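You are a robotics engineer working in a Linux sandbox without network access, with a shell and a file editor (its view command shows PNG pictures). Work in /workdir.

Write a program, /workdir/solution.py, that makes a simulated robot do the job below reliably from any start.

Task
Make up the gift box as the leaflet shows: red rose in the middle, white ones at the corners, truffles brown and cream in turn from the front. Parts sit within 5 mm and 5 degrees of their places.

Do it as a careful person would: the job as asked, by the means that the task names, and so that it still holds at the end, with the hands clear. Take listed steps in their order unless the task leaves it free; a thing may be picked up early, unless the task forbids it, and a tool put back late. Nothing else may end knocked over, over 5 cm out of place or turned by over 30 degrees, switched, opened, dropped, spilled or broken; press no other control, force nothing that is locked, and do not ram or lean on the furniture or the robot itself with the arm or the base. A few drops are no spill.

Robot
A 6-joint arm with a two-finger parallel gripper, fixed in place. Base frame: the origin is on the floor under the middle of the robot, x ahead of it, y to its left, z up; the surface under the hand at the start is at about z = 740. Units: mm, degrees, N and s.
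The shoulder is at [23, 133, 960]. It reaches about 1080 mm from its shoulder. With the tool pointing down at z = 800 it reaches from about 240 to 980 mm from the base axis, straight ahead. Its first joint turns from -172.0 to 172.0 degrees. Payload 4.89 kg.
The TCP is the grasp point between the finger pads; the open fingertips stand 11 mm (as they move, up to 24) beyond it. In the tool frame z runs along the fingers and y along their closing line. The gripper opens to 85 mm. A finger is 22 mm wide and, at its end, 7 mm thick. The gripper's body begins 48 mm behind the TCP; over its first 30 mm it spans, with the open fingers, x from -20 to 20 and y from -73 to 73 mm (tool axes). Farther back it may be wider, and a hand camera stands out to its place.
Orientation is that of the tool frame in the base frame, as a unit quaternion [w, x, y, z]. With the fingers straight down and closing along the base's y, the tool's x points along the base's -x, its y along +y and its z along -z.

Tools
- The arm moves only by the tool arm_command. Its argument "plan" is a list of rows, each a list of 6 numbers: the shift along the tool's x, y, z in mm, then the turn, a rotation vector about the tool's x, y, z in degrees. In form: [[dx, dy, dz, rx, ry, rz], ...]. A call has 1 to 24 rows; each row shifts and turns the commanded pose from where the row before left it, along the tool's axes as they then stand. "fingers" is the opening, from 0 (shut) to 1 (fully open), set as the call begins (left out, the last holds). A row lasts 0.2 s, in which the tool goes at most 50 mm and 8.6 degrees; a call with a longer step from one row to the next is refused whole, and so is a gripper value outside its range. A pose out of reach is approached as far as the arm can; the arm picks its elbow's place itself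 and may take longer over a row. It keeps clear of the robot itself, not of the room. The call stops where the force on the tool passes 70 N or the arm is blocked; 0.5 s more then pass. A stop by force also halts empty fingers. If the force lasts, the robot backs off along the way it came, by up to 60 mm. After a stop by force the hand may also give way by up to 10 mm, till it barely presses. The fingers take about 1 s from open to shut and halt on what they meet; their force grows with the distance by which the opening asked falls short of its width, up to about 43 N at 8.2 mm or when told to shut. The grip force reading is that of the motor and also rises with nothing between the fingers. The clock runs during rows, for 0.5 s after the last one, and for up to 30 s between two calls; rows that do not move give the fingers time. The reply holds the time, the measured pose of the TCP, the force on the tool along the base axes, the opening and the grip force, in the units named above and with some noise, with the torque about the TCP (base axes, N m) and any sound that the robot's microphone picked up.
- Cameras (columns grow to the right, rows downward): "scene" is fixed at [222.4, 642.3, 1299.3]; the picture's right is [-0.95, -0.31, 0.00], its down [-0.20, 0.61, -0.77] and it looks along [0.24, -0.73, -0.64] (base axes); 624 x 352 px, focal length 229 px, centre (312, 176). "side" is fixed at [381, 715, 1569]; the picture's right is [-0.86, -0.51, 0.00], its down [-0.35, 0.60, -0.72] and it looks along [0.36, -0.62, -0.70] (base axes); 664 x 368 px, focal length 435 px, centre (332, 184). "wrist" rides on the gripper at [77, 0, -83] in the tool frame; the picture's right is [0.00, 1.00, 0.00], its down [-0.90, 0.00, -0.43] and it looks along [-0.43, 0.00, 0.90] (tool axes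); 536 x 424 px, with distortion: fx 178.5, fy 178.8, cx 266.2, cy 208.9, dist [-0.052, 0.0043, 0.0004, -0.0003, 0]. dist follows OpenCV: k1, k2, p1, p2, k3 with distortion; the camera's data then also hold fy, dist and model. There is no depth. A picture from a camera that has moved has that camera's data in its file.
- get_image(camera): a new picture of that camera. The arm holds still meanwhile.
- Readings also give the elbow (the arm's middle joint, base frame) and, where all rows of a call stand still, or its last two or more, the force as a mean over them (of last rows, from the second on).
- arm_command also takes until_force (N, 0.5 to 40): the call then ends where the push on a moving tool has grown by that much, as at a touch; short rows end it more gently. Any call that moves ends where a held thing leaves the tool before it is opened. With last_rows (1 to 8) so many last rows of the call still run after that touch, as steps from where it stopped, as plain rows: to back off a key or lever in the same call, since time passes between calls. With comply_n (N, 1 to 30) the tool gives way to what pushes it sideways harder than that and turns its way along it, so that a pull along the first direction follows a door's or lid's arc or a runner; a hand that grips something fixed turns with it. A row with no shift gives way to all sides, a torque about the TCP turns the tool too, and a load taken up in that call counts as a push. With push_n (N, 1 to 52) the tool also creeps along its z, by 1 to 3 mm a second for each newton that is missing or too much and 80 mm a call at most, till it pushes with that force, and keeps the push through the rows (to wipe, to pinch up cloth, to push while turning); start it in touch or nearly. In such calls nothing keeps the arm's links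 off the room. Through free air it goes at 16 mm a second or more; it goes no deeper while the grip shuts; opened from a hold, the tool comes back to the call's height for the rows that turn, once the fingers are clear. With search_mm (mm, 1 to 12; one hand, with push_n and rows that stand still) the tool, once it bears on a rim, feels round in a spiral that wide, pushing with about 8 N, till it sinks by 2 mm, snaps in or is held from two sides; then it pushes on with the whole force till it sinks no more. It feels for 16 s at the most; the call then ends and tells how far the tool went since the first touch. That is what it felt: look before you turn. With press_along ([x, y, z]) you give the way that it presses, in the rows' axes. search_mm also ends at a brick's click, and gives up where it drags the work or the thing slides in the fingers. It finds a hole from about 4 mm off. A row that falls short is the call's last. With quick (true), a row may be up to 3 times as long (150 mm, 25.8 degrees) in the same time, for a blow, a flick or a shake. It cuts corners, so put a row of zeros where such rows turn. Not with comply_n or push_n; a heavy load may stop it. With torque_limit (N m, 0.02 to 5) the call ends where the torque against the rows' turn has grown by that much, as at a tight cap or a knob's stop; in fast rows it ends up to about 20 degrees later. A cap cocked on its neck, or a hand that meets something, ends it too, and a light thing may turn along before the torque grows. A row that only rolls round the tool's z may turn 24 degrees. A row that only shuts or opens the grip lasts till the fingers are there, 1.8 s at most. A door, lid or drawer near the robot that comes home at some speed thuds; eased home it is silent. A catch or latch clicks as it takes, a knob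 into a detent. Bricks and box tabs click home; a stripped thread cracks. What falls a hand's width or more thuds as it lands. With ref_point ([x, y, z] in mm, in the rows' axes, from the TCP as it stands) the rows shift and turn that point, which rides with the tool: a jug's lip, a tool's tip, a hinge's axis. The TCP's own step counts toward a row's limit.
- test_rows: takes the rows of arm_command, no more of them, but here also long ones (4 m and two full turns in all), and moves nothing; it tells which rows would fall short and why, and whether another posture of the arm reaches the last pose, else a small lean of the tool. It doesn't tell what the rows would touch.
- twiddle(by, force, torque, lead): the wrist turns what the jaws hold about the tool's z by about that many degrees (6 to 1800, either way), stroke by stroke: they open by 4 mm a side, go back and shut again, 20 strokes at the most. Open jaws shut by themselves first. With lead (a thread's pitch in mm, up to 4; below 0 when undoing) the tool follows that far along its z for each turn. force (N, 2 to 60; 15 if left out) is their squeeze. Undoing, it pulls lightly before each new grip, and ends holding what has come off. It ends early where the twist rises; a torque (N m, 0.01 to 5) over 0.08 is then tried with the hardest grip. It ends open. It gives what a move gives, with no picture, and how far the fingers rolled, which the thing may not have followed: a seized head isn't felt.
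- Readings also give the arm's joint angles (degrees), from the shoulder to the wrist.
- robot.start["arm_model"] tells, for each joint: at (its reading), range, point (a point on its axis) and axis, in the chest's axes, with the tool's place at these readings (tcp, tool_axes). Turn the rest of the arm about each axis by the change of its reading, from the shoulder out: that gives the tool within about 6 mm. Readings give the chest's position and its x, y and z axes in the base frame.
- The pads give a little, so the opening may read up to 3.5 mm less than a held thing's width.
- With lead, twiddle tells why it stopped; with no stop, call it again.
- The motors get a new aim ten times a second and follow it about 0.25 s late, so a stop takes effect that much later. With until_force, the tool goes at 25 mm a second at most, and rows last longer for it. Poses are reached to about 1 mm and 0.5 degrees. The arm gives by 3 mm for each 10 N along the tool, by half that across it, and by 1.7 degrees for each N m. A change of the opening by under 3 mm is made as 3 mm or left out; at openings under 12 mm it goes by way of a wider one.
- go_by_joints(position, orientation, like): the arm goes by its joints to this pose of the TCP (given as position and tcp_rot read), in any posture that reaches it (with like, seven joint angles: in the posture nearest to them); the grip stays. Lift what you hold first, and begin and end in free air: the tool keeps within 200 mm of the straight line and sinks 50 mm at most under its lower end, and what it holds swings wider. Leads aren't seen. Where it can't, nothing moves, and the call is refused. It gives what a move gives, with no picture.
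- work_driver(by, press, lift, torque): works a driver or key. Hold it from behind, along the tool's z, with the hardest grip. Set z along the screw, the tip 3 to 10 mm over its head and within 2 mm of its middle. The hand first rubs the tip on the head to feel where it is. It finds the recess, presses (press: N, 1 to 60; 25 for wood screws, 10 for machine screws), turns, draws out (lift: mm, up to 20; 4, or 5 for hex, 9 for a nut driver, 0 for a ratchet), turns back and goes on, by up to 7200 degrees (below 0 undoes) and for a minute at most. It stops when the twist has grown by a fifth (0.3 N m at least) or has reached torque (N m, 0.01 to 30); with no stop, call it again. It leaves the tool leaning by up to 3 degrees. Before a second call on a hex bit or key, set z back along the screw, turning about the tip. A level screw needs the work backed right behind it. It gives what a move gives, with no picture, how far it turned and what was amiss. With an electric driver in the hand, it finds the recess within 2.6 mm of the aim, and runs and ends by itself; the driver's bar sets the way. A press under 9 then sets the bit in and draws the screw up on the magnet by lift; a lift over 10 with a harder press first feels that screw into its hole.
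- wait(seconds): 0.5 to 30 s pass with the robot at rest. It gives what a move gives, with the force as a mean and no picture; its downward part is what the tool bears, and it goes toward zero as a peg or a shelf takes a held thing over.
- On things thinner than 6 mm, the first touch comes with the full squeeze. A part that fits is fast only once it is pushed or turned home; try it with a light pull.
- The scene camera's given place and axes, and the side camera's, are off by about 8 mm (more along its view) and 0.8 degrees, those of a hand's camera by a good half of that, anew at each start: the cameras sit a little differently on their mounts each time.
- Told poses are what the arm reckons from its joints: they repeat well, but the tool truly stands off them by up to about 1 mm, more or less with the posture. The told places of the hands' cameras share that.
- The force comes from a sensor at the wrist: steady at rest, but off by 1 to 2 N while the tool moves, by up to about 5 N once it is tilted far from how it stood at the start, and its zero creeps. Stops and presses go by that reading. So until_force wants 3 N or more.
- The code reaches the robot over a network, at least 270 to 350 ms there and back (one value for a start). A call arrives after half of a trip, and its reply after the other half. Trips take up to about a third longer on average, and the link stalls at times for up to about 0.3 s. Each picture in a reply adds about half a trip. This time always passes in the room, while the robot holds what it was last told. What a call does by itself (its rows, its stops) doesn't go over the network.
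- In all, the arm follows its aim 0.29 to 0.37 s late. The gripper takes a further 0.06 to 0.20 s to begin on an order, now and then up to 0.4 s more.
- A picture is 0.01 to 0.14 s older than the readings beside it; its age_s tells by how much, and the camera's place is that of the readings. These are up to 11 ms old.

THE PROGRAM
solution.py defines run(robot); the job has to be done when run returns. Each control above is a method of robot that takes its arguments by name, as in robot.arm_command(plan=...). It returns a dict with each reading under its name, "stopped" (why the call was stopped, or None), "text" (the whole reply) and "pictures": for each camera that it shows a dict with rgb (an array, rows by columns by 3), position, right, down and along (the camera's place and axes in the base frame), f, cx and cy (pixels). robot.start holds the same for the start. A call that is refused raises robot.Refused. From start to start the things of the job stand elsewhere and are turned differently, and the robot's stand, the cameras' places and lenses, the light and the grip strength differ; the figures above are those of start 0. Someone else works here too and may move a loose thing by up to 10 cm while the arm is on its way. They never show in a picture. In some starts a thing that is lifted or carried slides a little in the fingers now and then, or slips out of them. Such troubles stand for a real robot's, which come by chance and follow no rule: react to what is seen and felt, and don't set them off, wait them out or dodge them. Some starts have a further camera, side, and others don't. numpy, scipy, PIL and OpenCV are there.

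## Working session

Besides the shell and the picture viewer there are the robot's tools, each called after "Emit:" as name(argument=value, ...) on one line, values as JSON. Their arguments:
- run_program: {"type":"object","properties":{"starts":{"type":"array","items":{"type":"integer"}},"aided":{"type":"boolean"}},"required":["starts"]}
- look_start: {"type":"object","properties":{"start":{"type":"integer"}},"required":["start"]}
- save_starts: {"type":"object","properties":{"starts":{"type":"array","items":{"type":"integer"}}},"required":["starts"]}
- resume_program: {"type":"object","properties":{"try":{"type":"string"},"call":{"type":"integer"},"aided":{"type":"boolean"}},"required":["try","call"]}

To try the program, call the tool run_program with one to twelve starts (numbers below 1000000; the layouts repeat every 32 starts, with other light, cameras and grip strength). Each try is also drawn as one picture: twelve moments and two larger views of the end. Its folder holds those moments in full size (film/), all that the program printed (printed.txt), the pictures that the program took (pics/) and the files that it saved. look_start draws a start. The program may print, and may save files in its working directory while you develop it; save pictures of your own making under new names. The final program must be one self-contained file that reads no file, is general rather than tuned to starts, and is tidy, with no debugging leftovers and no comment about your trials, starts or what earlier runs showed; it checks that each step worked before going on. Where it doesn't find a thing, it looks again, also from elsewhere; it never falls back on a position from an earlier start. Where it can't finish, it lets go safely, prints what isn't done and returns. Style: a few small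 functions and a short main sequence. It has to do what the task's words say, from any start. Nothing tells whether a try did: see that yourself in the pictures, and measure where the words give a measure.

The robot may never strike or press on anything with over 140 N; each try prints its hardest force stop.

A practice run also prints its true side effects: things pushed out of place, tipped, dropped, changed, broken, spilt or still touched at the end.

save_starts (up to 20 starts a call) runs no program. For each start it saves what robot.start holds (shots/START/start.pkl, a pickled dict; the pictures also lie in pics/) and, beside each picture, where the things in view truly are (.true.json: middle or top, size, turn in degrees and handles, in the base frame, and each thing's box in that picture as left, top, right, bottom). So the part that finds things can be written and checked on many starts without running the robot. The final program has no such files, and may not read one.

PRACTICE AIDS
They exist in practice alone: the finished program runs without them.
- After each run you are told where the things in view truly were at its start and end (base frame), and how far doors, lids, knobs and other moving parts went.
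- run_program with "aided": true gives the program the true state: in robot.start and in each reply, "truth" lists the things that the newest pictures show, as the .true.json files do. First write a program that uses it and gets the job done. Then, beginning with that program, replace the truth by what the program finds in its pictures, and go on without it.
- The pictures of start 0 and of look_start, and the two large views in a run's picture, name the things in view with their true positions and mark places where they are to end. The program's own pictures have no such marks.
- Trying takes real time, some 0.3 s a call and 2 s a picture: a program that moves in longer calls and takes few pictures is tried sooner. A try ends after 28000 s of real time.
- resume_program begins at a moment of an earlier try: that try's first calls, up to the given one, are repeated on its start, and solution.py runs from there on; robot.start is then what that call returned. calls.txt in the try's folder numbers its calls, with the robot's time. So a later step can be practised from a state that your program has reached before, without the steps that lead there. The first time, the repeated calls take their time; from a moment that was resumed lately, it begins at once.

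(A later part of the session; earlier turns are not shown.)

Emit:
run_program(starts=[337,338,339,340,341,342,343,344,345,346,347,348])

```text
start 337: the program ran to its end; ended at 1101 s after 500 calls; force stops 0; side effects: none; picture: runs/077_start337/film.png
truly, at the start (base frame, mm): wooden gift box middle [746.0, 62.0, 770.0], turned -88.0 degrees; plywood divider middle [552.0, 16.0, 771.0], turned -11.0 degrees; plastic liner middle [600.0, -270.0, 758.0], turned -8.0 degrees; foam bar middle [794.0, -138.0, 762.0], turned 0.0 degrees; foam bar middle [856.0, -245.0, 762.0], turned -3.0 degrees; foam bar middle [900.0, -319.0, 762.0], turned 0.0 degrees; short rose middle [766.0, 441.0, 795.0], turned -99.0 degrees; short rose middle [841.0, 430.0, 795.0], turned -59.0 degrees; short rose middle [667.0, 305.0, 795.0], turned -19.0 degrees; short rose middle [740.0, 293.0, 795.0], turned 21.0 degrees; short rose middle [817.0, 278.0, 795.0], turned 61.0 degrees; short rose middle [689.0, 454.0, 795.0], turned 101.0 degrees; short rose middle [826.0, 355.0, 795.0], turned 141.0 degrees; short rose middle [678.0, 378.0, 795.0], turned -179.0 degrees; short rose middle [753.0, 365.0, 795.0], turned -139.0 degrees; truffle insert middle [736.0, -457.0, 765.0], turned 87.0 degrees
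truly, at the end (base frame, mm): wooden gift box middle [746.0, 62.0, 770.0], turned -88.0 degrees; plywood divider middle [748.0, 6.0, 773.0], turned -88.0 degrees; plastic liner middle [746.0, 101.0, 766.0], turned 92.0 degrees; foam bar middle [690.0, 100.0, 774.0], turned 92.0 degrees; foam bar middle [801.0, 103.0, 774.0], turned 93.0 degrees; foam bar middle [746.0, 100.0, 774.0], turned 92.0 degrees; short rose middle [688.0, 155.0, 801.0], turned 151.0 degrees; short rose middle [689.0, 101.0, 801.0], turned -40.0 degrees; short rose middle [800.0, 159.0, 801.0], turned -26.0 degrees; short rose middle [744.0, 157.0, 801.0], turned -39.0 degrees; short rose middle [744.0, 100.0, 801.0], turned -39.0 degrees; short rose middle [747.0, 44.0, 801.0], turned 142.0 degrees; short rose middle [692.0, 43.0, 801.0], turned 150.0 degrees; short rose middle [803.0, 102.0, 801.0], turned 141.0 degrees; short rose middle [804.0, 46.0, 801.0], turned 152.0 degrees; truffle insert middle [750.0, -33.0, 773.0], turned -89.0 degrees
cream truffle: the cream truffle is no longer there
The gift box is made up.

start 338: the program ran to its end; ended at 1154 s after 547 calls; force stops 0; side effects: none; picture: runs/077_start338/film.png
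truly, at the start (base frame, mm): wooden gift box middle [705.0, -51.0, 770.0], turned -83.0 degrees; plywood divider middle [546.0, -91.0, 771.0], turned 2.0 degrees; plastic liner middle [579.0, -359.0, 758.0], turned -2.0 degrees; foam bar middle [815.0, -267.0, 762.0], turned -3.0 degrees; foam bar middle [800.0, -345.0, 762.0], turned 0.0 degrees; foam bar middle [889.0, -501.0, 762.0], turned 113.0 degrees; short rose middle [700.0, 312.0, 795.0], turned -78.0 degrees; short rose middle [774.0, 330.0, 795.0], turned -38.0 degrees; short rose middle [657.0, 150.0, 795.0], turned 2.0 degrees; short rose middle [729.0, 166.0, 795.0], turned 42.0 degrees; short rose middle [807.0, 179.0, 795.0], turned 82.0 degrees; short rose middle [623.0, 296.0, 795.0], turned 122.0 degrees; short rose middle [787.0, 254.0, 795.0], turned 162.0 degrees; short rose middle [640.0, 221.0, 795.0], turned -158.0 degrees; short rose middle [715.0, 237.0, 795.0], turned -118.0 degrees; truffle insert middle [653.0, -582.0, 765.0], turned 145.0 degrees
truly, at the end (base frame, mm): wooden gift box middle [757.0, -16.0, 770.0], turned -83.0 degrees; plywood divider middle [764.0, -72.0, 773.0], turned 97.0 degrees; plastic liner middle [753.0, 23.0, 766.0], turned 97.0 degrees; foam bar middle [697.0, 15.0, 774.0], turned 97.0 degrees; foam bar middle [807.0, 28.0, 774.0], turned 97.0 degrees; foam bar middle [752.0, 21.0, 774.0], turned 97.0 degrees; short rose middle [692.0, 71.0, 801.0], turned -23.0 degrees; short rose middle [696.0, 15.0, 801.0], turned -34.0 degrees; short rose middle [801.0, 84.0, 801.0], turned -21.0 degrees; short rose middle [760.0, -35.0, 801.0], turned -34.0 degrees; short rose middle [753.0, 21.0, 801.0], turned 146.0 degrees; short rose middle [746.0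, 75.0, 801.0], turned 151.0 degrees; short rose middle [704.0, -41.0, 801.0], turned 154.0 degrees; short rose middle [807.0, 27.0, 801.0], turned 146.0 degrees; short rose middle [813.0, -28.0, 801.0], turned 156.0 degrees; truffle insert middle [769.0, -111.0, 773.0], turned -83.0 degrees
The gift box is made up.

start 339: the program ran to its end; ended at 1057 s after 500 calls; force stops 0; side effects: none; picture: runs/077_start339/film.png
truly, at the start (base frame, mm): wooden gift box middle [754.0, 36.0, 770.0], turned -95.0 degrees; plywood divider middle [598.0, -47.0, 771.0], turned -11.0 degrees; plastic liner middle [647.0, -233.0, 758.0], turned -90.0 degrees; foam bar middle [873.0, -207.0, 762.0], turned -9.0 degrees; foam bar middle [871.0, -317.0, 762.0], turned 8.0 degrees; foam bar middle [811.0, -481.0, 762.0], turned 27.0 degrees; short rose middle [786.0, 401.0, 795.0], turned -93.0 degrees; short rose middle [862.0, 399.0, 795.0], turned -53.0 degrees; short rose middle [702.0, 255.0, 795.0], turned -13.0 degrees; short rose middle [776.0, 252.0, 795.0], turned 27.0 degrees; short rose middle [854.0, 245.0, 795.0], turned 67.0 degrees; short rose middle [707.0, 406.0, 795.0], turned 107.0 degrees; short rose middle [855.0, 322.0, 795.0], turned 147.0 degrees; short rose middle [705.0, 329.0, 795.0], turned -173.0 degrees; short rose middle [781.0, 325.0, 795.0], turned -133.0 degrees; truffle insert middle [633.0, -464.0, 765.0], turned -27.0 degrees
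truly, at the end (base frame, mm): wooden gift box middle [754.0, 36.0, 770.0], turned -95.0 degrees; plywood divider middle [748.0, -20.0, 773.0], turned 85.0 degrees; plastic liner middle [757.0, 74.0, 766.0], turned -95.0 degrees; foam bar middle [701.0, 78.0, 774.0], turned -95.0 degrees; foam bar middle [811.0, 68.0, 774.0], turned 85.0 degrees; foam bar middle [755.0, 73.0, 774.0], turned 85.0 degrees; short rose middle [706.0, 135.0, 801.0], turned -37.0 degrees; short rose middle [701.0, 77.0, 801.0], turned -47.0 degrees; short rose middle [816.0, 125.0, 801.0], turned -33.0 degrees; short rose middle [748.0, 18.0, 801.0], turned -46.0 degrees; short rose middle [756.0, 72.0, 801.0], turned 132.0 degrees; short rose middle [761.0, 127.0, 801.0], turned 133.0 degrees; short rose middle [696.0, 21.0, 801.0], turned 143.0 degrees; short rose middle [811.0, 67.0, 801.0], turned 134.0 degrees; short rose middle [804.0, 12.0, 801.0], turned 143.0 degrees; truffle insert middle [746.0, -59.0, 773.0], turned -95.0 degrees
The gift box is made up.

start 340: the program ran to its end; ended at 1118 s after 557 calls; force stops 0; side effects: none; picture: runs/077_start340/film.png
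truly, at the start (base frame, mm): wooden gift box middle [819.0, 4.0, 770.0], turned -88.0 degrees; plywood divider middle [654.0, 13.0, 771.0], turned 9.0 degrees; plastic liner middle [706.0, -247.0, 758.0], turned -82.0 degrees; foam bar middle [872.0, -248.0, 762.0], turned 76.0 degrees; foam bar middle [738.0, -496.0, 762.0], turned 6.0 degrees; foam bar middle [894.0, -446.0, 762.0], turned 101.0 degrees; short rose middle [848.0, 362.0, 795.0], turned -88.0 degrees; short rose middle [924.0, 366.0, 795.0], turned -49.0 degrees; short rose middle [776.0, 210.0, 795.0], turned -9.0 degrees; short rose middle [850.0, 212.0, 795.0], turned 31.0 degrees; short rose middle [929.0, 211.0, 795.0], turned 71.0 degrees; short rose middle [769.0, 360.0, 795.0], turned 111.0 degrees; short rose middle [923.0, 289.0, 795.0], turned 151.0 degrees; short rose middle [773.0, 284.0, 795.0], turned -169.0 degrees; short rose middle [849.0, 286.0, 795.0], turned -128.0 degrees; truffle insert middle [676.0, -414.0, 765.0], turned -91.0 degrees
truly, at the end (base frame, mm): wooden gift box middle [819.0, 3.0, 770.0], turned -88.0 degrees; plywood divider middle [822.0, -53.0, 773.0], turned 92.0 degrees; plastic liner middle [817.0, 43.0, 766.0], turned -87.0 degrees; foam bar middle [872.0, 45.0, 774.0], turned 92.0 degrees; foam bar middle [761.0, 40.0, 774.0], turned 93.0 degrees; foam bar middle [815.0, 41.0, 774.0], turned 93.0 degrees; short rose middle [760.0, 95.0, 801.0], turned -30.0 degrees; short rose middle [759.0, 39.0, 801.0], turned -47.0 degrees; short rose middle [871.0, 102.0, 801.0], turned -27.0 degrees; short rose middle [816.0, -13.0, 801.0], turned -40.0 degrees; short rose middle [815.0, 40.0, 801.0], turned 142.0 degrees; short rose middle [813.0,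 96.0, 801.0], turned 143.0 degrees; short rose middle [762.0, -17.0, 801.0], turned 151.0 degrees; short rose middle [873.0, 43.0, 801.0], turned 141.0 degrees; short rose middle [874.0, -12.0, 801.0], turned 150.0 degrees; truffle insert middle [823.0, -92.0, 773.0], turned -87.0 degrees
The gift box is made up.

start 341: the program ran to its end; ended at 1126 s after 531 calls; force stops 0; side effects: none; picture: runs/077_start341/film.png
truly, at the start (base frame, mm): wooden gift box middle [639.0, -303.0, 770.0], turned -135.0 degrees; plywood divider middle [523.0, -212.0, 771.0], turned -48.0 degrees; plastic liner middle [393.0, -416.0, 758.0], turned -136.0 degrees; foam bar middle [558.0, -513.0, 762.0], turned -45.0 degrees; foam bar middle [536.0, -728.0, 762.0], turned -154.0 degrees; foam bar middle [328.0, -666.0, 762.0], turned 142.0 degrees; short rose middle [929.0, -74.0, 795.0], turned -142.0 degrees; short rose middle [977.0, -133.0, 795.0], turned -102.0 degrees; short rose middle [764.0, -107.0, 795.0], turned -62.0 degrees; short rose middle [810.0, -165.0, 795.0], turned -22.0 degrees; short rose middle [856.0, -229.0, 795.0], turned 18.0 degrees; short rose middle [880.0, -12.0, 795.0], turned 58.0 degrees; short rose middle [915.0, -179.0, 795.0], turned 98.0 degrees; short rose middle [821.0, -61.0, 795.0], turned 138.0 degrees; short rose middle [868.0, -121.0, 795.0], turned 178.0 degrees; truffle insert middle [287.0, -501.0, 765.0], turned -133.0 degrees
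truly, at the end (base frame, mm): wooden gift box middle [639.0, -303.0, 770.0], turned -135.0 degrees; plywood divider middle [598.0, -342.0, 773.0], turned -135.0 degrees; plastic liner middle [667.0, -276.0, 766.0], turned -136.0 degrees; foam bar middle [705.0, -317.0, 774.0], turned -136.0 degrees; foam bar middle [665.0, -274.0, 774.0], turned 44.0 degrees; foam bar middle [627.0, -236.0, 774.0], turned -136.0 degrees; short rose middle [586.0, -276.0, 801.0], turned 103.0 degrees; short rose middle [625.0, -235.0, 801.0], turned -89.0 degrees; short rose middle [746.0, -278.0, 801.0], turned -72.0 degrees; short rose middle [704.0, -234.0, 801.0], turned -88.0 degrees; short rose middle [667.0, -276.0, 801.0], turned 92.0 degrees; short rose middle [625.0, -316.0, 801.0], turned 94.0 degrees; short rose middle [666.0, -198.0, 801.0], turned 105.0 degrees; short rose middle [704.0, -319.0, 801.0], turned 93.0 degrees; short rose middle [664.0, -356.0, 801.0], turned 104.0 degrees; truffle insert middle [573.0, -370.0, 773.0], turned -135.0 degrees
The gift box is made up.

start 342: the program ran to its end; ended at 1123 s after 532 calls; force stops 0; side effects: none; picture: runs/077_start342/film.png
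truly, at the start (base frame, mm): wooden gift box middle [796.0, 65.0, 770.0], turned -91.0 degrees; plywood divider middle [622.0, 83.0, 771.0], turned -35.0 degrees; plastic liner middle [650.0, -257.0, 758.0], turned -95.0 degrees; foam bar middle [850.0, -143.0, 762.0], turned 2.0 degrees; foam bar middle [863.0, -236.0, 762.0], turned 6.0 degrees; foam bar middle [943.0, -391.0, 762.0], turned -146.0 degrees; short rose middle [773.0, 412.0, 795.0], turned -83.0 degrees; short rose middle [848.0, 423.0, 795.0], turned -43.0 degrees; short rose middle [715.0, 254.0, 795.0], turned -3.0 degrees; short rose middle [788.0, 263.0, 795.0], turned 37.0 degrees; short rose middle [867.0, 269.0, 795.0], turned 77.0 degrees; short rose middle [695.0, 403.0, 795.0], turned 117.0 degrees; short rose middle [854.0, 346.0, 795.0], turned 156.0 degrees; short rose middle [705.0, 327.0, 795.0], turned -163.0 degrees; short rose middle [781.0, 336.0, 795.0], turned -123.0 degrees; truffle insert middle [720.0, -462.0, 765.0], turned -1.0 degrees
truly, at the end (base frame, mm): wooden gift box middle [796.0, 64.0, 770.0], turned -91.0 degrees; plywood divider middle [794.0, 8.0, 773.0], turned -91.0 degrees; plastic liner middle [796.0, 104.0, 766.0], turned -91.0 degrees; foam bar middle [740.0, 105.0, 774.0], turned 88.0 degrees; foam bar middle [852.0, 103.0, 774.0], turned 89.0 degrees; foam bar middle [795.0, 103.0, 774.0], turned -91.0 degrees; short rose middle [742.0, 162.0, 801.0], turned -32.0 degrees; short rose middle [738.0, 106.0, 801.0], turned -44.0 degrees; short rose middle [854.0, 160.0, 801.0], turned -28.0 degrees; short rose middle [793.0, 48.0, 801.0], turned -42.0 degrees; short rose middle [797.0, 104.0, 801.0], turned 137.0 degrees; short rose middle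 [796.0, 158.0, 801.0], turned 137.0 degrees; short rose middle [739.0, 48.0, 801.0], turned 147.0 degrees; short rose middle [852.0, 101.0, 801.0], turned 136.0 degrees; short rose middle [849.0, 46.0, 801.0], turned 146.0 degrees; truffle insert middle [794.0, -32.0, 773.0], turned -92.0 degrees
The gift box is made up.

start 343: the program ran to its end; ended at 1032 s after 499 calls; force stops 0; side effects: none; picture: runs/077_start343/film.png
truly, at the start (base frame, mm): wooden gift box middle [797.0, 65.0, 770.0], turned -85.0 degrees; plywood divider middle [645.0, -16.0, 771.0], turned 7.0 degrees; plastic liner middle [656.0, -210.0, 758.0], turned -88.0 degrees; foam bar middle [844.0, -143.0, 762.0], turned -4.0 degrees; foam bar middle [882.0, -268.0, 762.0], turned -9.0 degrees; foam bar middle [839.0, -407.0, 762.0], turned 79.0 degrees; short rose middle [788.0, 439.0, 795.0], turned -91.0 degrees; short rose middle [864.0, 439.0, 795.0], turned -51.0 degrees; short rose middle [709.0, 290.0, 795.0], turned -11.0 degrees; short rose middle [783.0, 289.0, 795.0], turned 29.0 degrees; short rose middle [861.0, 285.0, 795.0], turned 69.0 degrees; short rose middle [709.0, 440.0, 795.0], turned 109.0 degrees; short rose middle [859.0, 362.0, 795.0], turned 149.0 degrees; short rose middle [709.0, 364.0, 795.0], turned -171.0 degrees; short rose middle [785.0, 362.0, 795.0], turned -131.0 degrees; truffle insert middle [659.0, -366.0, 765.0], turned -79.0 degrees
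truly, at the end (base frame, mm): wooden gift box middle [862.0, 44.0, 770.0], turned -86.0 degrees; plywood divider middle [866.0, -12.0, 773.0], turned 94.0 degrees; plastic liner middle [860.0, 84.0, 766.0], turned -86.0 degrees; foam bar middle [805.0, 81.0, 774.0], turned 94.0 degrees; foam bar middle [916.0, 86.0, 774.0], turned 94.0 degrees; foam bar middle [860.0, 83.0, 774.0], turned 94.0 degrees; short rose middle [800.0, 138.0, 801.0], turned -28.0 degrees; short rose middle [802.0, 81.0, 801.0], turned -40.0 degrees; short rose middle [911.0, 142.0, 801.0], turned -25.0 degrees; short rose middle [861.0, 27.0, 801.0], turned -37.0 degrees; short rose middle [862.0, 83.0, 801.0], turned 142.0 degrees; short rose middle [855.0, 137.0, 801.0], turned 143.0 degrees; short rose middle [809.0, 23.0, 801.0], turned 154.0 degrees; short rose middle [917.0, 84.0, 801.0], turned 143.0 degrees; short rose middle [919.0, 30.0, 801.0], turned 153.0 degrees; truffle insert middle [869.0, -52.0, 773.0], turned -86.0 degrees
The gift box is made up.

start 344: the program ran to its end; ended at 1270 s after 509 calls; force stops 1, the hardest at 70 N; side effects: none; picture: runs/077_start344/film.png
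truly, at the start (base frame, mm): wooden gift box middle [342.0, -592.0, 770.0], turned -175.0 degrees; plywood divider middle [285.0, -401.0, 771.0], turned -71.0 degrees; plastic liner middle [89.0, -474.0, 758.0], turned 180.0 degrees; foam bar middle [124.0, -657.0, 762.0], turned -89.0 degrees; foam bar middle [72.0, -844.0, 762.0], turned 88.0 degrees; foam bar middle [-66.0, -729.0, 762.0], turned -131.0 degrees; short rose middle [696.0, -553.0, 795.0], turned -165.0 degrees; short rose middle [717.0, -626.0, 795.0], turned -125.0 degrees; short rose middle [532.0, -518.0, 795.0], turned -85.0 degrees; short rose middle [551.0, -589.0, 795.0], turned -45.0 degrees; short rose middle [568.0, -666.0, 795.0], turned -5.0 degrees; short rose middle [676.0, -477.0, 795.0], turned 35.0 degrees; short rose middle [642.0, -643.0, 795.0], turned 75.0 degrees; short rose middle [603.0, -498.0, 795.0], turned 115.0 degrees; short rose middle [622.0, -572.0, 795.0], turned 155.0 degrees; truffle insert middle [-131.0, -504.0, 765.0], turned -3.0 degrees
truly, at the end (base frame, mm): wooden gift box middle [323.0, -546.0, 770.0], turned -174.0 degrees; plywood divider middle [301.0, -425.0, 743.0], turned 95.0 degrees; plastic liner middle [89.0, -474.0, 758.0], turned 180.0 degrees; foam bar middle [124.0, -657.0, 762.0], turned -89.0 degrees; foam bar middle [72.0, -844.0, 762.0], turned 88.0 degrees; foam bar middle [-66.0, -729.0, 762.0], turned -131.0 degrees; short rose middle [696.0, -553.0, 795.0], turned -165.0 degrees; short rose middle [717.0, -626.0, 795.0], turned -125.0 degrees; short rose middle [532.0, -518.0, 795.0], turned -85.0 degrees; short rose middle [551.0, -589.0, 795.0], turned -45.0 degrees; short rose middle [568.0, -666.0, 795.0], turned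 -5.0 degrees; short rose middle [676.0, -477.0, 795.0], turned 35.0 degrees; short rose middle [642.0, -643.0, 795.0], turned 75.0 degrees; short rose middle [603.0, -498.0, 795.0], turned 115.0 degrees; short rose middle [622.0, -572.0, 795.0], turned 155.0 degrees; truffle insert middle [-131.0, -504.0, 765.0], turned -3.0 degrees
divider: the part slipped out of the fingers
divider: the grip missed the fallen divider
divider: the grip missed the fallen divider
divider: the grip missed the fallen divider
divider: the grip missed the fallen divider
divider: the grip missed the fallen divider
divider: the grip missed the fallen divider
divider: the grip missed the fallen divider
divider: the grip missed the fallen divider
divider: the grip missed the fallen divider
divider: the grip missed the fallen divider
divider: the grip missed the fallen divider
divider: the grip missed the fallen divider
divider: the grip missed the fallen divider
divider: the grip missed the fallen divider
divider: the grip missed the fallen divider
divider: the arm fell short of its goal
divider: the grip missed the fallen divider
divider: the grip missed the fallen divider
divider: the grip missed the fallen divider
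divider: the grip missed the fallen divider
divider: the grip missed the fallen divider
divider: the grip missed the fallen divider
divider: the grip missed the fallen divider
Stopped, because the divider could not be put in its place. Not done: divider, liner, foam bar, foam bar, foam bar, insert, brown truffle, cream truffle, brown truffle, cream truffle, card, red rose, white rose, white rose, white rose, white rose, pink rose, pink rose, pink rose, pink rose

start 345: the program ran to its end; ended at 1179 s after 556 calls; force stops 0; side effects: none; picture: runs/077_start345/film.png
truly, at the start (base frame, mm): wooden gift box middle [818.0, -7.0, 770.0], turned -100.0 degrees; plywood divider middle [641.0, -40.0, 771.0], turned 1.0 degrees; plastic liner middle [681.0, -266.0, 758.0], turned -86.0 degrees; foam bar middle [895.0, -284.0, 762.0], turned 29.0 degrees; foam bar middle [773.0, -524.0, 762.0], turned 12.0 degrees; foam bar middle [921.0, -411.0, 762.0], turned 7.0 degrees; short rose middle [852.0, 360.0, 795.0], turned -83.0 degrees; short rose middle [927.0, 372.0, 795.0], turned -43.0 degrees; short rose middle [796.0, 202.0, 795.0], turned -3.0 degrees; short rose middle [869.0, 212.0, 795.0], turned 37.0 degrees; short rose middle [947.0, 219.0, 795.0], turned 77.0 degrees; short rose middle [774.0, 350.0, 795.0], turned 117.0 degrees; short rose middle [934.0, 295.0, 795.0], turned 157.0 degrees; short rose middle [785.0, 275.0, 795.0], turned -163.0 degrees; short rose middle [861.0, 284.0, 795.0], turned -123.0 degrees; truffle insert middle [715.0, -428.0, 765.0], turned -86.0 degrees
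truly, at the end (base frame, mm): wooden gift box middle [818.0, -7.0, 770.0], turned -100.0 degrees; plywood divider middle [809.0, -62.0, 773.0], turned 79.0 degrees; plastic liner middle [823.0, 31.0, 766.0], turned -100.0 degrees; foam bar middle [879.0, 20.0, 774.0], turned -100.0 degrees; foam bar middle [767.0, 39.0, 774.0], turned 80.0 degrees; foam bar middle [823.0, 30.0, 774.0], turned 80.0 degrees; short rose middle [778.0, 95.0, 801.0], turned -40.0 degrees; short rose middle [768.0, 40.0, 801.0], turned -55.0 degrees; short rose middle [889.0, 76.0, 801.0], turned -37.0 degrees; short rose middle [811.0, -24.0, 801.0], turned -52.0 degrees; short rose middle [823.0, 31.0, 801.0], turned 136.0 degrees; short rose middle [835.0, 83.0, 801.0], turned 129.0 degrees; short rose middle [757.0, -17.0, 801.0], turned 136.0 degrees; short rose middle [878.0, 19.0, 801.0], turned 126.0 degrees; short rose middle [869.0, -36.0, 801.0], turned 137.0 degrees; truffle insert middle [802.0, -101.0, 773.0], turned -100.0 degrees
The gift box is made up.

start 346: the program ran to its end; ended at 1248 s after 587 calls; force stops 0; side effects: gift rose7 broken; picture: runs/077_start346/film.png
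truly, at the start (base frame, mm): wooden gift box middle [799.0, -86.0, 770.0], turned -103.0 degrees; plywood divider middle [604.0, -109.0, 771.0], turned -8.0 degrees; plastic liner middle [645.0, -346.0, 758.0], turned -95.0 degrees; foam bar middle [836.0, -292.0, 762.0], turned 4.0 degrees; foam bar middle [948.0, -383.0, 762.0], turned 11.0 degrees; foam bar middle [883.0, -543.0, 762.0], turned 179.0 degrees; short rose middle [824.0, 287.0, 795.0], turned -100.0 degrees; short rose middle [899.0, 275.0, 795.0], turned -60.0 degrees; short rose middle [723.0, 152.0, 795.0], turned -20.0 degrees; short rose middle [796.0, 140.0, 795.0], turned 20.0 degrees; short rose middle [873.0, 123.0, 795.0], turned 60.0 degrees; short rose middle [747.0, 301.0, 795.0], turned 100.0 degrees; short rose middle [883.0, 200.0, 795.0], turned 140.0 degrees; short rose middle [735.0, 225.0, 795.0], turned 180.0 degrees; short rose middle [810.0, 212.0, 795.0], turned -140.0 degrees; truffle insert middle [662.0, -583.0, 765.0], turned 170.0 degrees
truly, at the end (base frame, mm): wooden gift box middle [799.0, -86.0, 770.0], turned -103.0 degrees; plywood divider middle [785.0, -140.0, 773.0], turned 76.0 degrees; plastic liner middle [807.0, -47.0, 766.0], turned -103.0 degrees; foam bar middle [753.0, -36.0, 774.0], turned 77.0 degrees; foam bar middle [861.0, -61.0, 774.0], turned -103.0 degrees; foam bar middle [806.0, -48.0, 774.0], turned -103.0 degrees; short rose middle [767.0, 19.0, 801.0], turned -43.0 degrees; short rose middle [792.0, -101.0, 801.0], turned -56.0 degrees; short rose middle [873.0, -5.0, 801.0], turned -41.0 degrees; short rose middle [817.0, 7.0, 801.0], turned -54.0 degrees; short rose middle [808.0, -49.0, 801.0], turned 125.0 degrees; short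 rose middle [861.0, -63.0, 801.0], turned 126.0 degrees; short rose middle [740.0, -91.0, 801.0], turned 135.0 degrees; short rose middle [752.0, -36.0, 801.0], turned 126.0 degrees; short rose middle [847.0, -116.0, 801.0], turned 135.0 degrees; truffle insert middle [776.0, -178.0, 773.0], turned -103.0 degrees
pink rose: the grip missed the pink rose
The gift box is made up.

start 347: the program ran to its end; ended at 1224 s after 573 calls; force stops 0; side effects: none; picture: runs/077_start347/film.png
truly, at the start (base frame, mm): wooden gift box middle [608.0, -380.0, 770.0], turned -136.0 degrees; plywood divider middle [531.0, -251.0, 771.0], turned -33.0 degrees; plastic liner middle [320.0, -496.0, 758.0], turned -70.0 degrees; foam bar middle [537.0, -586.0, 762.0], turned -50.0 degrees; foam bar middle [500.0, -726.0, 762.0], turned 114.0 degrees; foam bar middle [357.0, -790.0, 762.0], turned 100.0 degrees; short rose middle [867.0, -106.0, 795.0], turned -121.0 degrees; short rose middle [933.0, -144.0, 795.0], turned -81.0 degrees; short rose middle [725.0, -196.0, 795.0], turned -41.0 degrees; short rose middle [788.0, -234.0, 795.0], turned -1.0 degrees; short rose middle [854.0, -277.0, 795.0], turned 39.0 degrees; short rose middle [800.0, -66.0, 795.0], turned 79.0 degrees; short rose middle [891.0, -209.0, 795.0], turned 119.0 degrees; short rose middle [762.0, -132.0, 795.0], turned 159.0 degrees; short rose middle [827.0, -171.0, 795.0], turned -161.0 degrees; truffle insert middle [126.0, -669.0, 765.0], turned 79.0 degrees
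truly, at the end (base frame, mm): wooden gift box middle [608.0, -380.0, 770.0], turned -136.0 degrees; plywood divider middle [568.0, -419.0, 773.0], turned 44.0 degrees; plastic liner middle [637.0, -353.0, 766.0], turned 44.0 degrees; foam bar middle [599.0, -313.0, 774.0], turned -136.0 degrees; foam bar middle [636.0, -353.0, 774.0], turned 44.0 degrees; foam bar middle [675.0, -393.0, 774.0], turned 44.0 degrees; short rose middle [640.0, -274.0, 801.0], turned -75.0 degrees; short rose middle [598.0, -311.0, 801.0], turned -82.0 degrees; short rose middle [716.0, -354.0, 801.0], turned -72.0 degrees; short rose middle [594.0, -391.0, 801.0], turned -87.0 degrees; short rose middle [637.0, -354.0, 801.0], turned 93.0 degrees; short rose middle [675.0, -314.0, 801.0], turned 92.0 degrees; short rose middle [557.0, -351.0, 801.0], turned 102.0 degrees; short rose middle [674.0, -393.0, 801.0], turned 93.0 degrees; short rose middle [634.0, -433.0, 801.0], turned 104.0 degrees; truffle insert middle [540.0, -447.0, 773.0], turned -135.0 degrees
liner: the part slipped out of the fingers
liner: the part slipped out of the fingers
The gift box is made up.

start 348: the program ran to its end; ended at 1231 s after 592 calls; force stops 0; side effects: none; picture: runs/077_start348/film.png
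truly, at the start (base frame, mm): wooden gift box middle [838.0, -34.0, 770.0], turned -93.0 degrees; plywood divider middle [658.0, -47.0, 771.0], turned -12.0 degrees; plastic liner middle [700.0, -327.0, 758.0], turned 180.0 degrees; foam bar middle [926.0, -243.0, 762.0], turned 13.0 degrees; foam bar middle [919.0, -338.0, 762.0], turned 3.0 degrees; foam bar middle [965.0, -425.0, 762.0], turned -4.0 degrees; short rose middle [850.0, 319.0, 795.0], turned -91.0 degrees; short rose middle [926.0, 320.0, 795.0], turned -51.0 degrees; short rose middle [772.0, 170.0, 795.0], turned -11.0 degrees; short rose middle [846.0, 170.0, 795.0], turned 29.0 degrees; short rose middle [924.0, 166.0, 795.0], turned 69.0 degrees; short rose middle [771.0, 321.0, 795.0], turned 109.0 degrees; short rose middle [922.0, 243.0, 795.0], turned 149.0 degrees; short rose middle [772.0, 244.0, 795.0], turned -171.0 degrees; short rose middle [848.0, 243.0, 795.0], turned -131.0 degrees; truffle insert middle [774.0, -573.0, 765.0], turned 79.0 degrees
truly, at the end (base frame, mm): wooden gift box middle [838.0, -34.0, 770.0], turned -93.0 degrees; plywood divider middle [835.0, -90.0, 773.0], turned -93.0 degrees; plastic liner middle [840.0, 5.0, 766.0], turned -93.0 degrees; foam bar middle [838.0, 4.0, 774.0], turned 88.0 degrees; foam bar middle [784.0, 8.0, 774.0], turned 88.0 degrees; foam bar middle [896.0, 2.0, 774.0], turned 88.0 degrees; short rose middle [787.0, 64.0, 801.0], turned -34.0 degrees; short rose middle [783.0, 8.0, 801.0], turned -46.0 degrees; short rose middle [899.0, 59.0, 801.0], turned -30.0 degrees; short rose middle [835.0, -50.0, 801.0], turned -43.0 degrees; short rose middle [841.0, 4.0, 801.0], turned 137.0 degrees; short rose middle [843.0,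 59.0, 801.0], turned 138.0 degrees; short rose middle [783.0, -49.0, 801.0], turned 145.0 degrees; short rose middle [895.0, 2.0, 801.0], turned 136.0 degrees; short rose middle [894.0, -55.0, 801.0], turned 146.0 degrees; truffle insert middle [834.0, -129.0, 773.0], turned -92.0 degrees
foam bar: the foam bar is no longer there
The gift box is made up.
```

View /workdir/runs/077_start344/film.png

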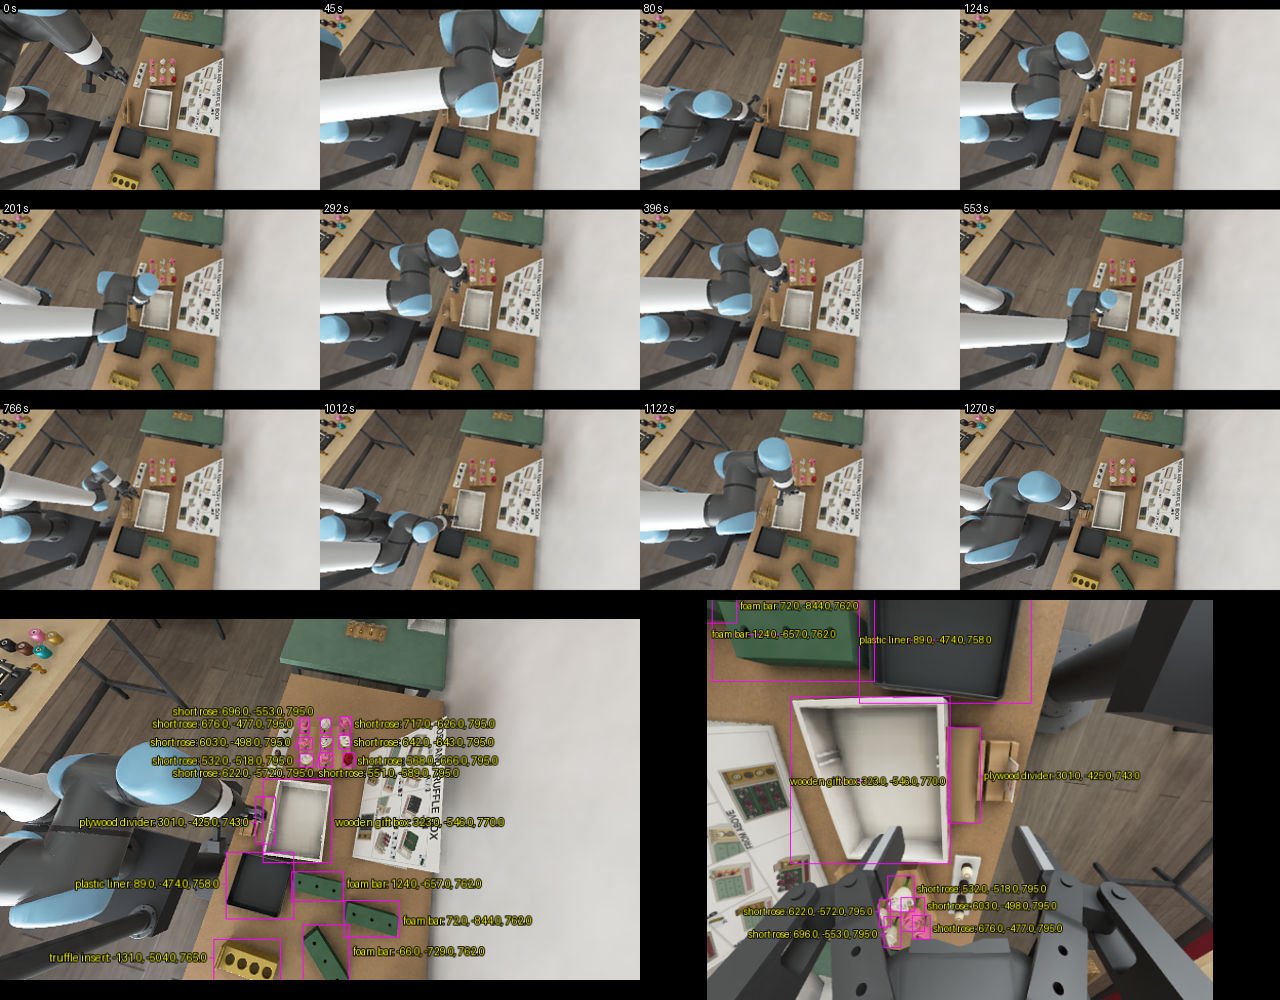

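```bash
cd /workdir && sed -n 1,110p runs/077_start344/calls.txt | cut -c1-200; ls runs/077_start344/pics | grep png | head -40 | tr '\n' ' '
```

```text
1 2.3 s arm_command
2 2.6 s get_image
3 8.0 s arm_command
4 8.3 s get_image
5 14.3 s arm_command
6 15.5 s arm_command
7 15.9 s get_image
8 19.5 s arm_command
9 19.8 s get_image
10 23.6 s arm_command
11 24.0 s get_image
12 26.6 s arm_command
13 27.0 s get_image
14 30.9 s arm_command
15 31.2 s get_image
16 35.8 s arm_command
17 36.1 s get_image
18 44.8 s arm_command
19 45.1 s get_image
20 53.7 s arm_command
21 54.0 s get_image
22 62.2 s arm_command
23 62.5 s get_image
24 69.8 s arm_command
25 70.1 s get_image
26 80.0 s arm_command
27 80.3 s get_image
28 82.9 s arm_command
29 85.9 s arm_command
30 86.1 s get_image
31 88.3 s arm_command
32 92.7 s arm_command
33 94.4 s arm_command
34 96.8 s arm_command
35 98.0 s arm_command
36 99.2 s arm_command
37 100.4 s arm_command
38 102.5 s arm_command
39 102.9 s get_image
40 108.8 s arm_command
41 110.2 s arm_command
42 110.5 s get_image
43 113.7 s arm_command
44 114.0 s get_image
45 116.7 s arm_command
46 117.0 s get_image
47 120.3 s arm_command
48 120.6 s get_image
49 124.4 s arm_command
50 124.7 s get_image
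51 139.4 s arm_command
52 145.3 s arm_command
53 146.5 s arm_command
54 148.1 s arm_command
55 149.2 s arm_command
56 150.4 s arm_command
57 152.0 s arm_command
58 153.2 s arm_command
59 155.3 s arm_command
60 157.9 s arm_command
61 158.2 s get_image
62 161.0 s arm_command
63 161.3 s get_image
64 164.4 s arm_command
65 164.8 s get_image
66 167.6 s arm_command
67 167.8 s get_image
68 171.2 s arm_command
69 171.6 s get_image
70 175.3 s arm_command
71 175.6 s get_image
72 189.9 s arm_command
73 194.2 s arm_command
74 195.6 s arm_command
75 196.8 s arm_command
76 198.0 s arm_command
77 199.6 s arm_command
78 200.7 s arm_command
79 202.9 s arm_command
80 205.2 s arm_command
81 205.5 s get_image
82 211.5 s arm_command
83 212.7 s arm_command
84 212.9 s get_image
85 216.2 s arm_command
86 216.5 s get_image
87 219.2 s arm_command
88 219.5 s get_image
89 222.8 s arm_command
90 223.1 s get_image
91 227.1 s arm_command
92 227.4 s get_image
93 241.6 s arm_command
94 247.4 s arm_command
95 248.6 s arm_command
96 250.0 s arm_command
97 251.2 s arm_command
98 252.4 s arm_command
99 254.0 s arm_command
100 255.4 s arm_command
101 257.5 s arm_command
102 260.0 s arm_command
103 260.3 s get_image
104 263.1 s arm_command
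105 263.4 s get_image
106 266.5 s arm_command
107 266.9 s get_image
108 269.6 s arm_command
109 270.0 s get_image
110 273.3 s arm_command
000_scene.png 000_side.png 000_wrist.png 002_wrist.png 005_wrist.png 009_wrist.png 012_wrist.png 014_wrist.png 017_wrist.png 019_wrist.png 022_wrist.png 025_wrist.png 028_wrist.png 031_wrist.png 034_wrist.png 037_wrist.png 041_wrist.png 052_wrist.png 056_wrist.png 058_wrist.png 061_wrist.png 063_wrist.png 066_wrist.png 080_wrist.png 082_wrist.png 084_wrist.png 087_wrist.png 089_wrist.png 091_wrist.png 103_wrist.png 107_wrist.png 109_wrist.png 111_wrist.png 114_wrist.png 116_wrist.png 129_wrist.png 131_wrist.png 133_wrist.png 136_wrist.png 138_wrist.png 
```

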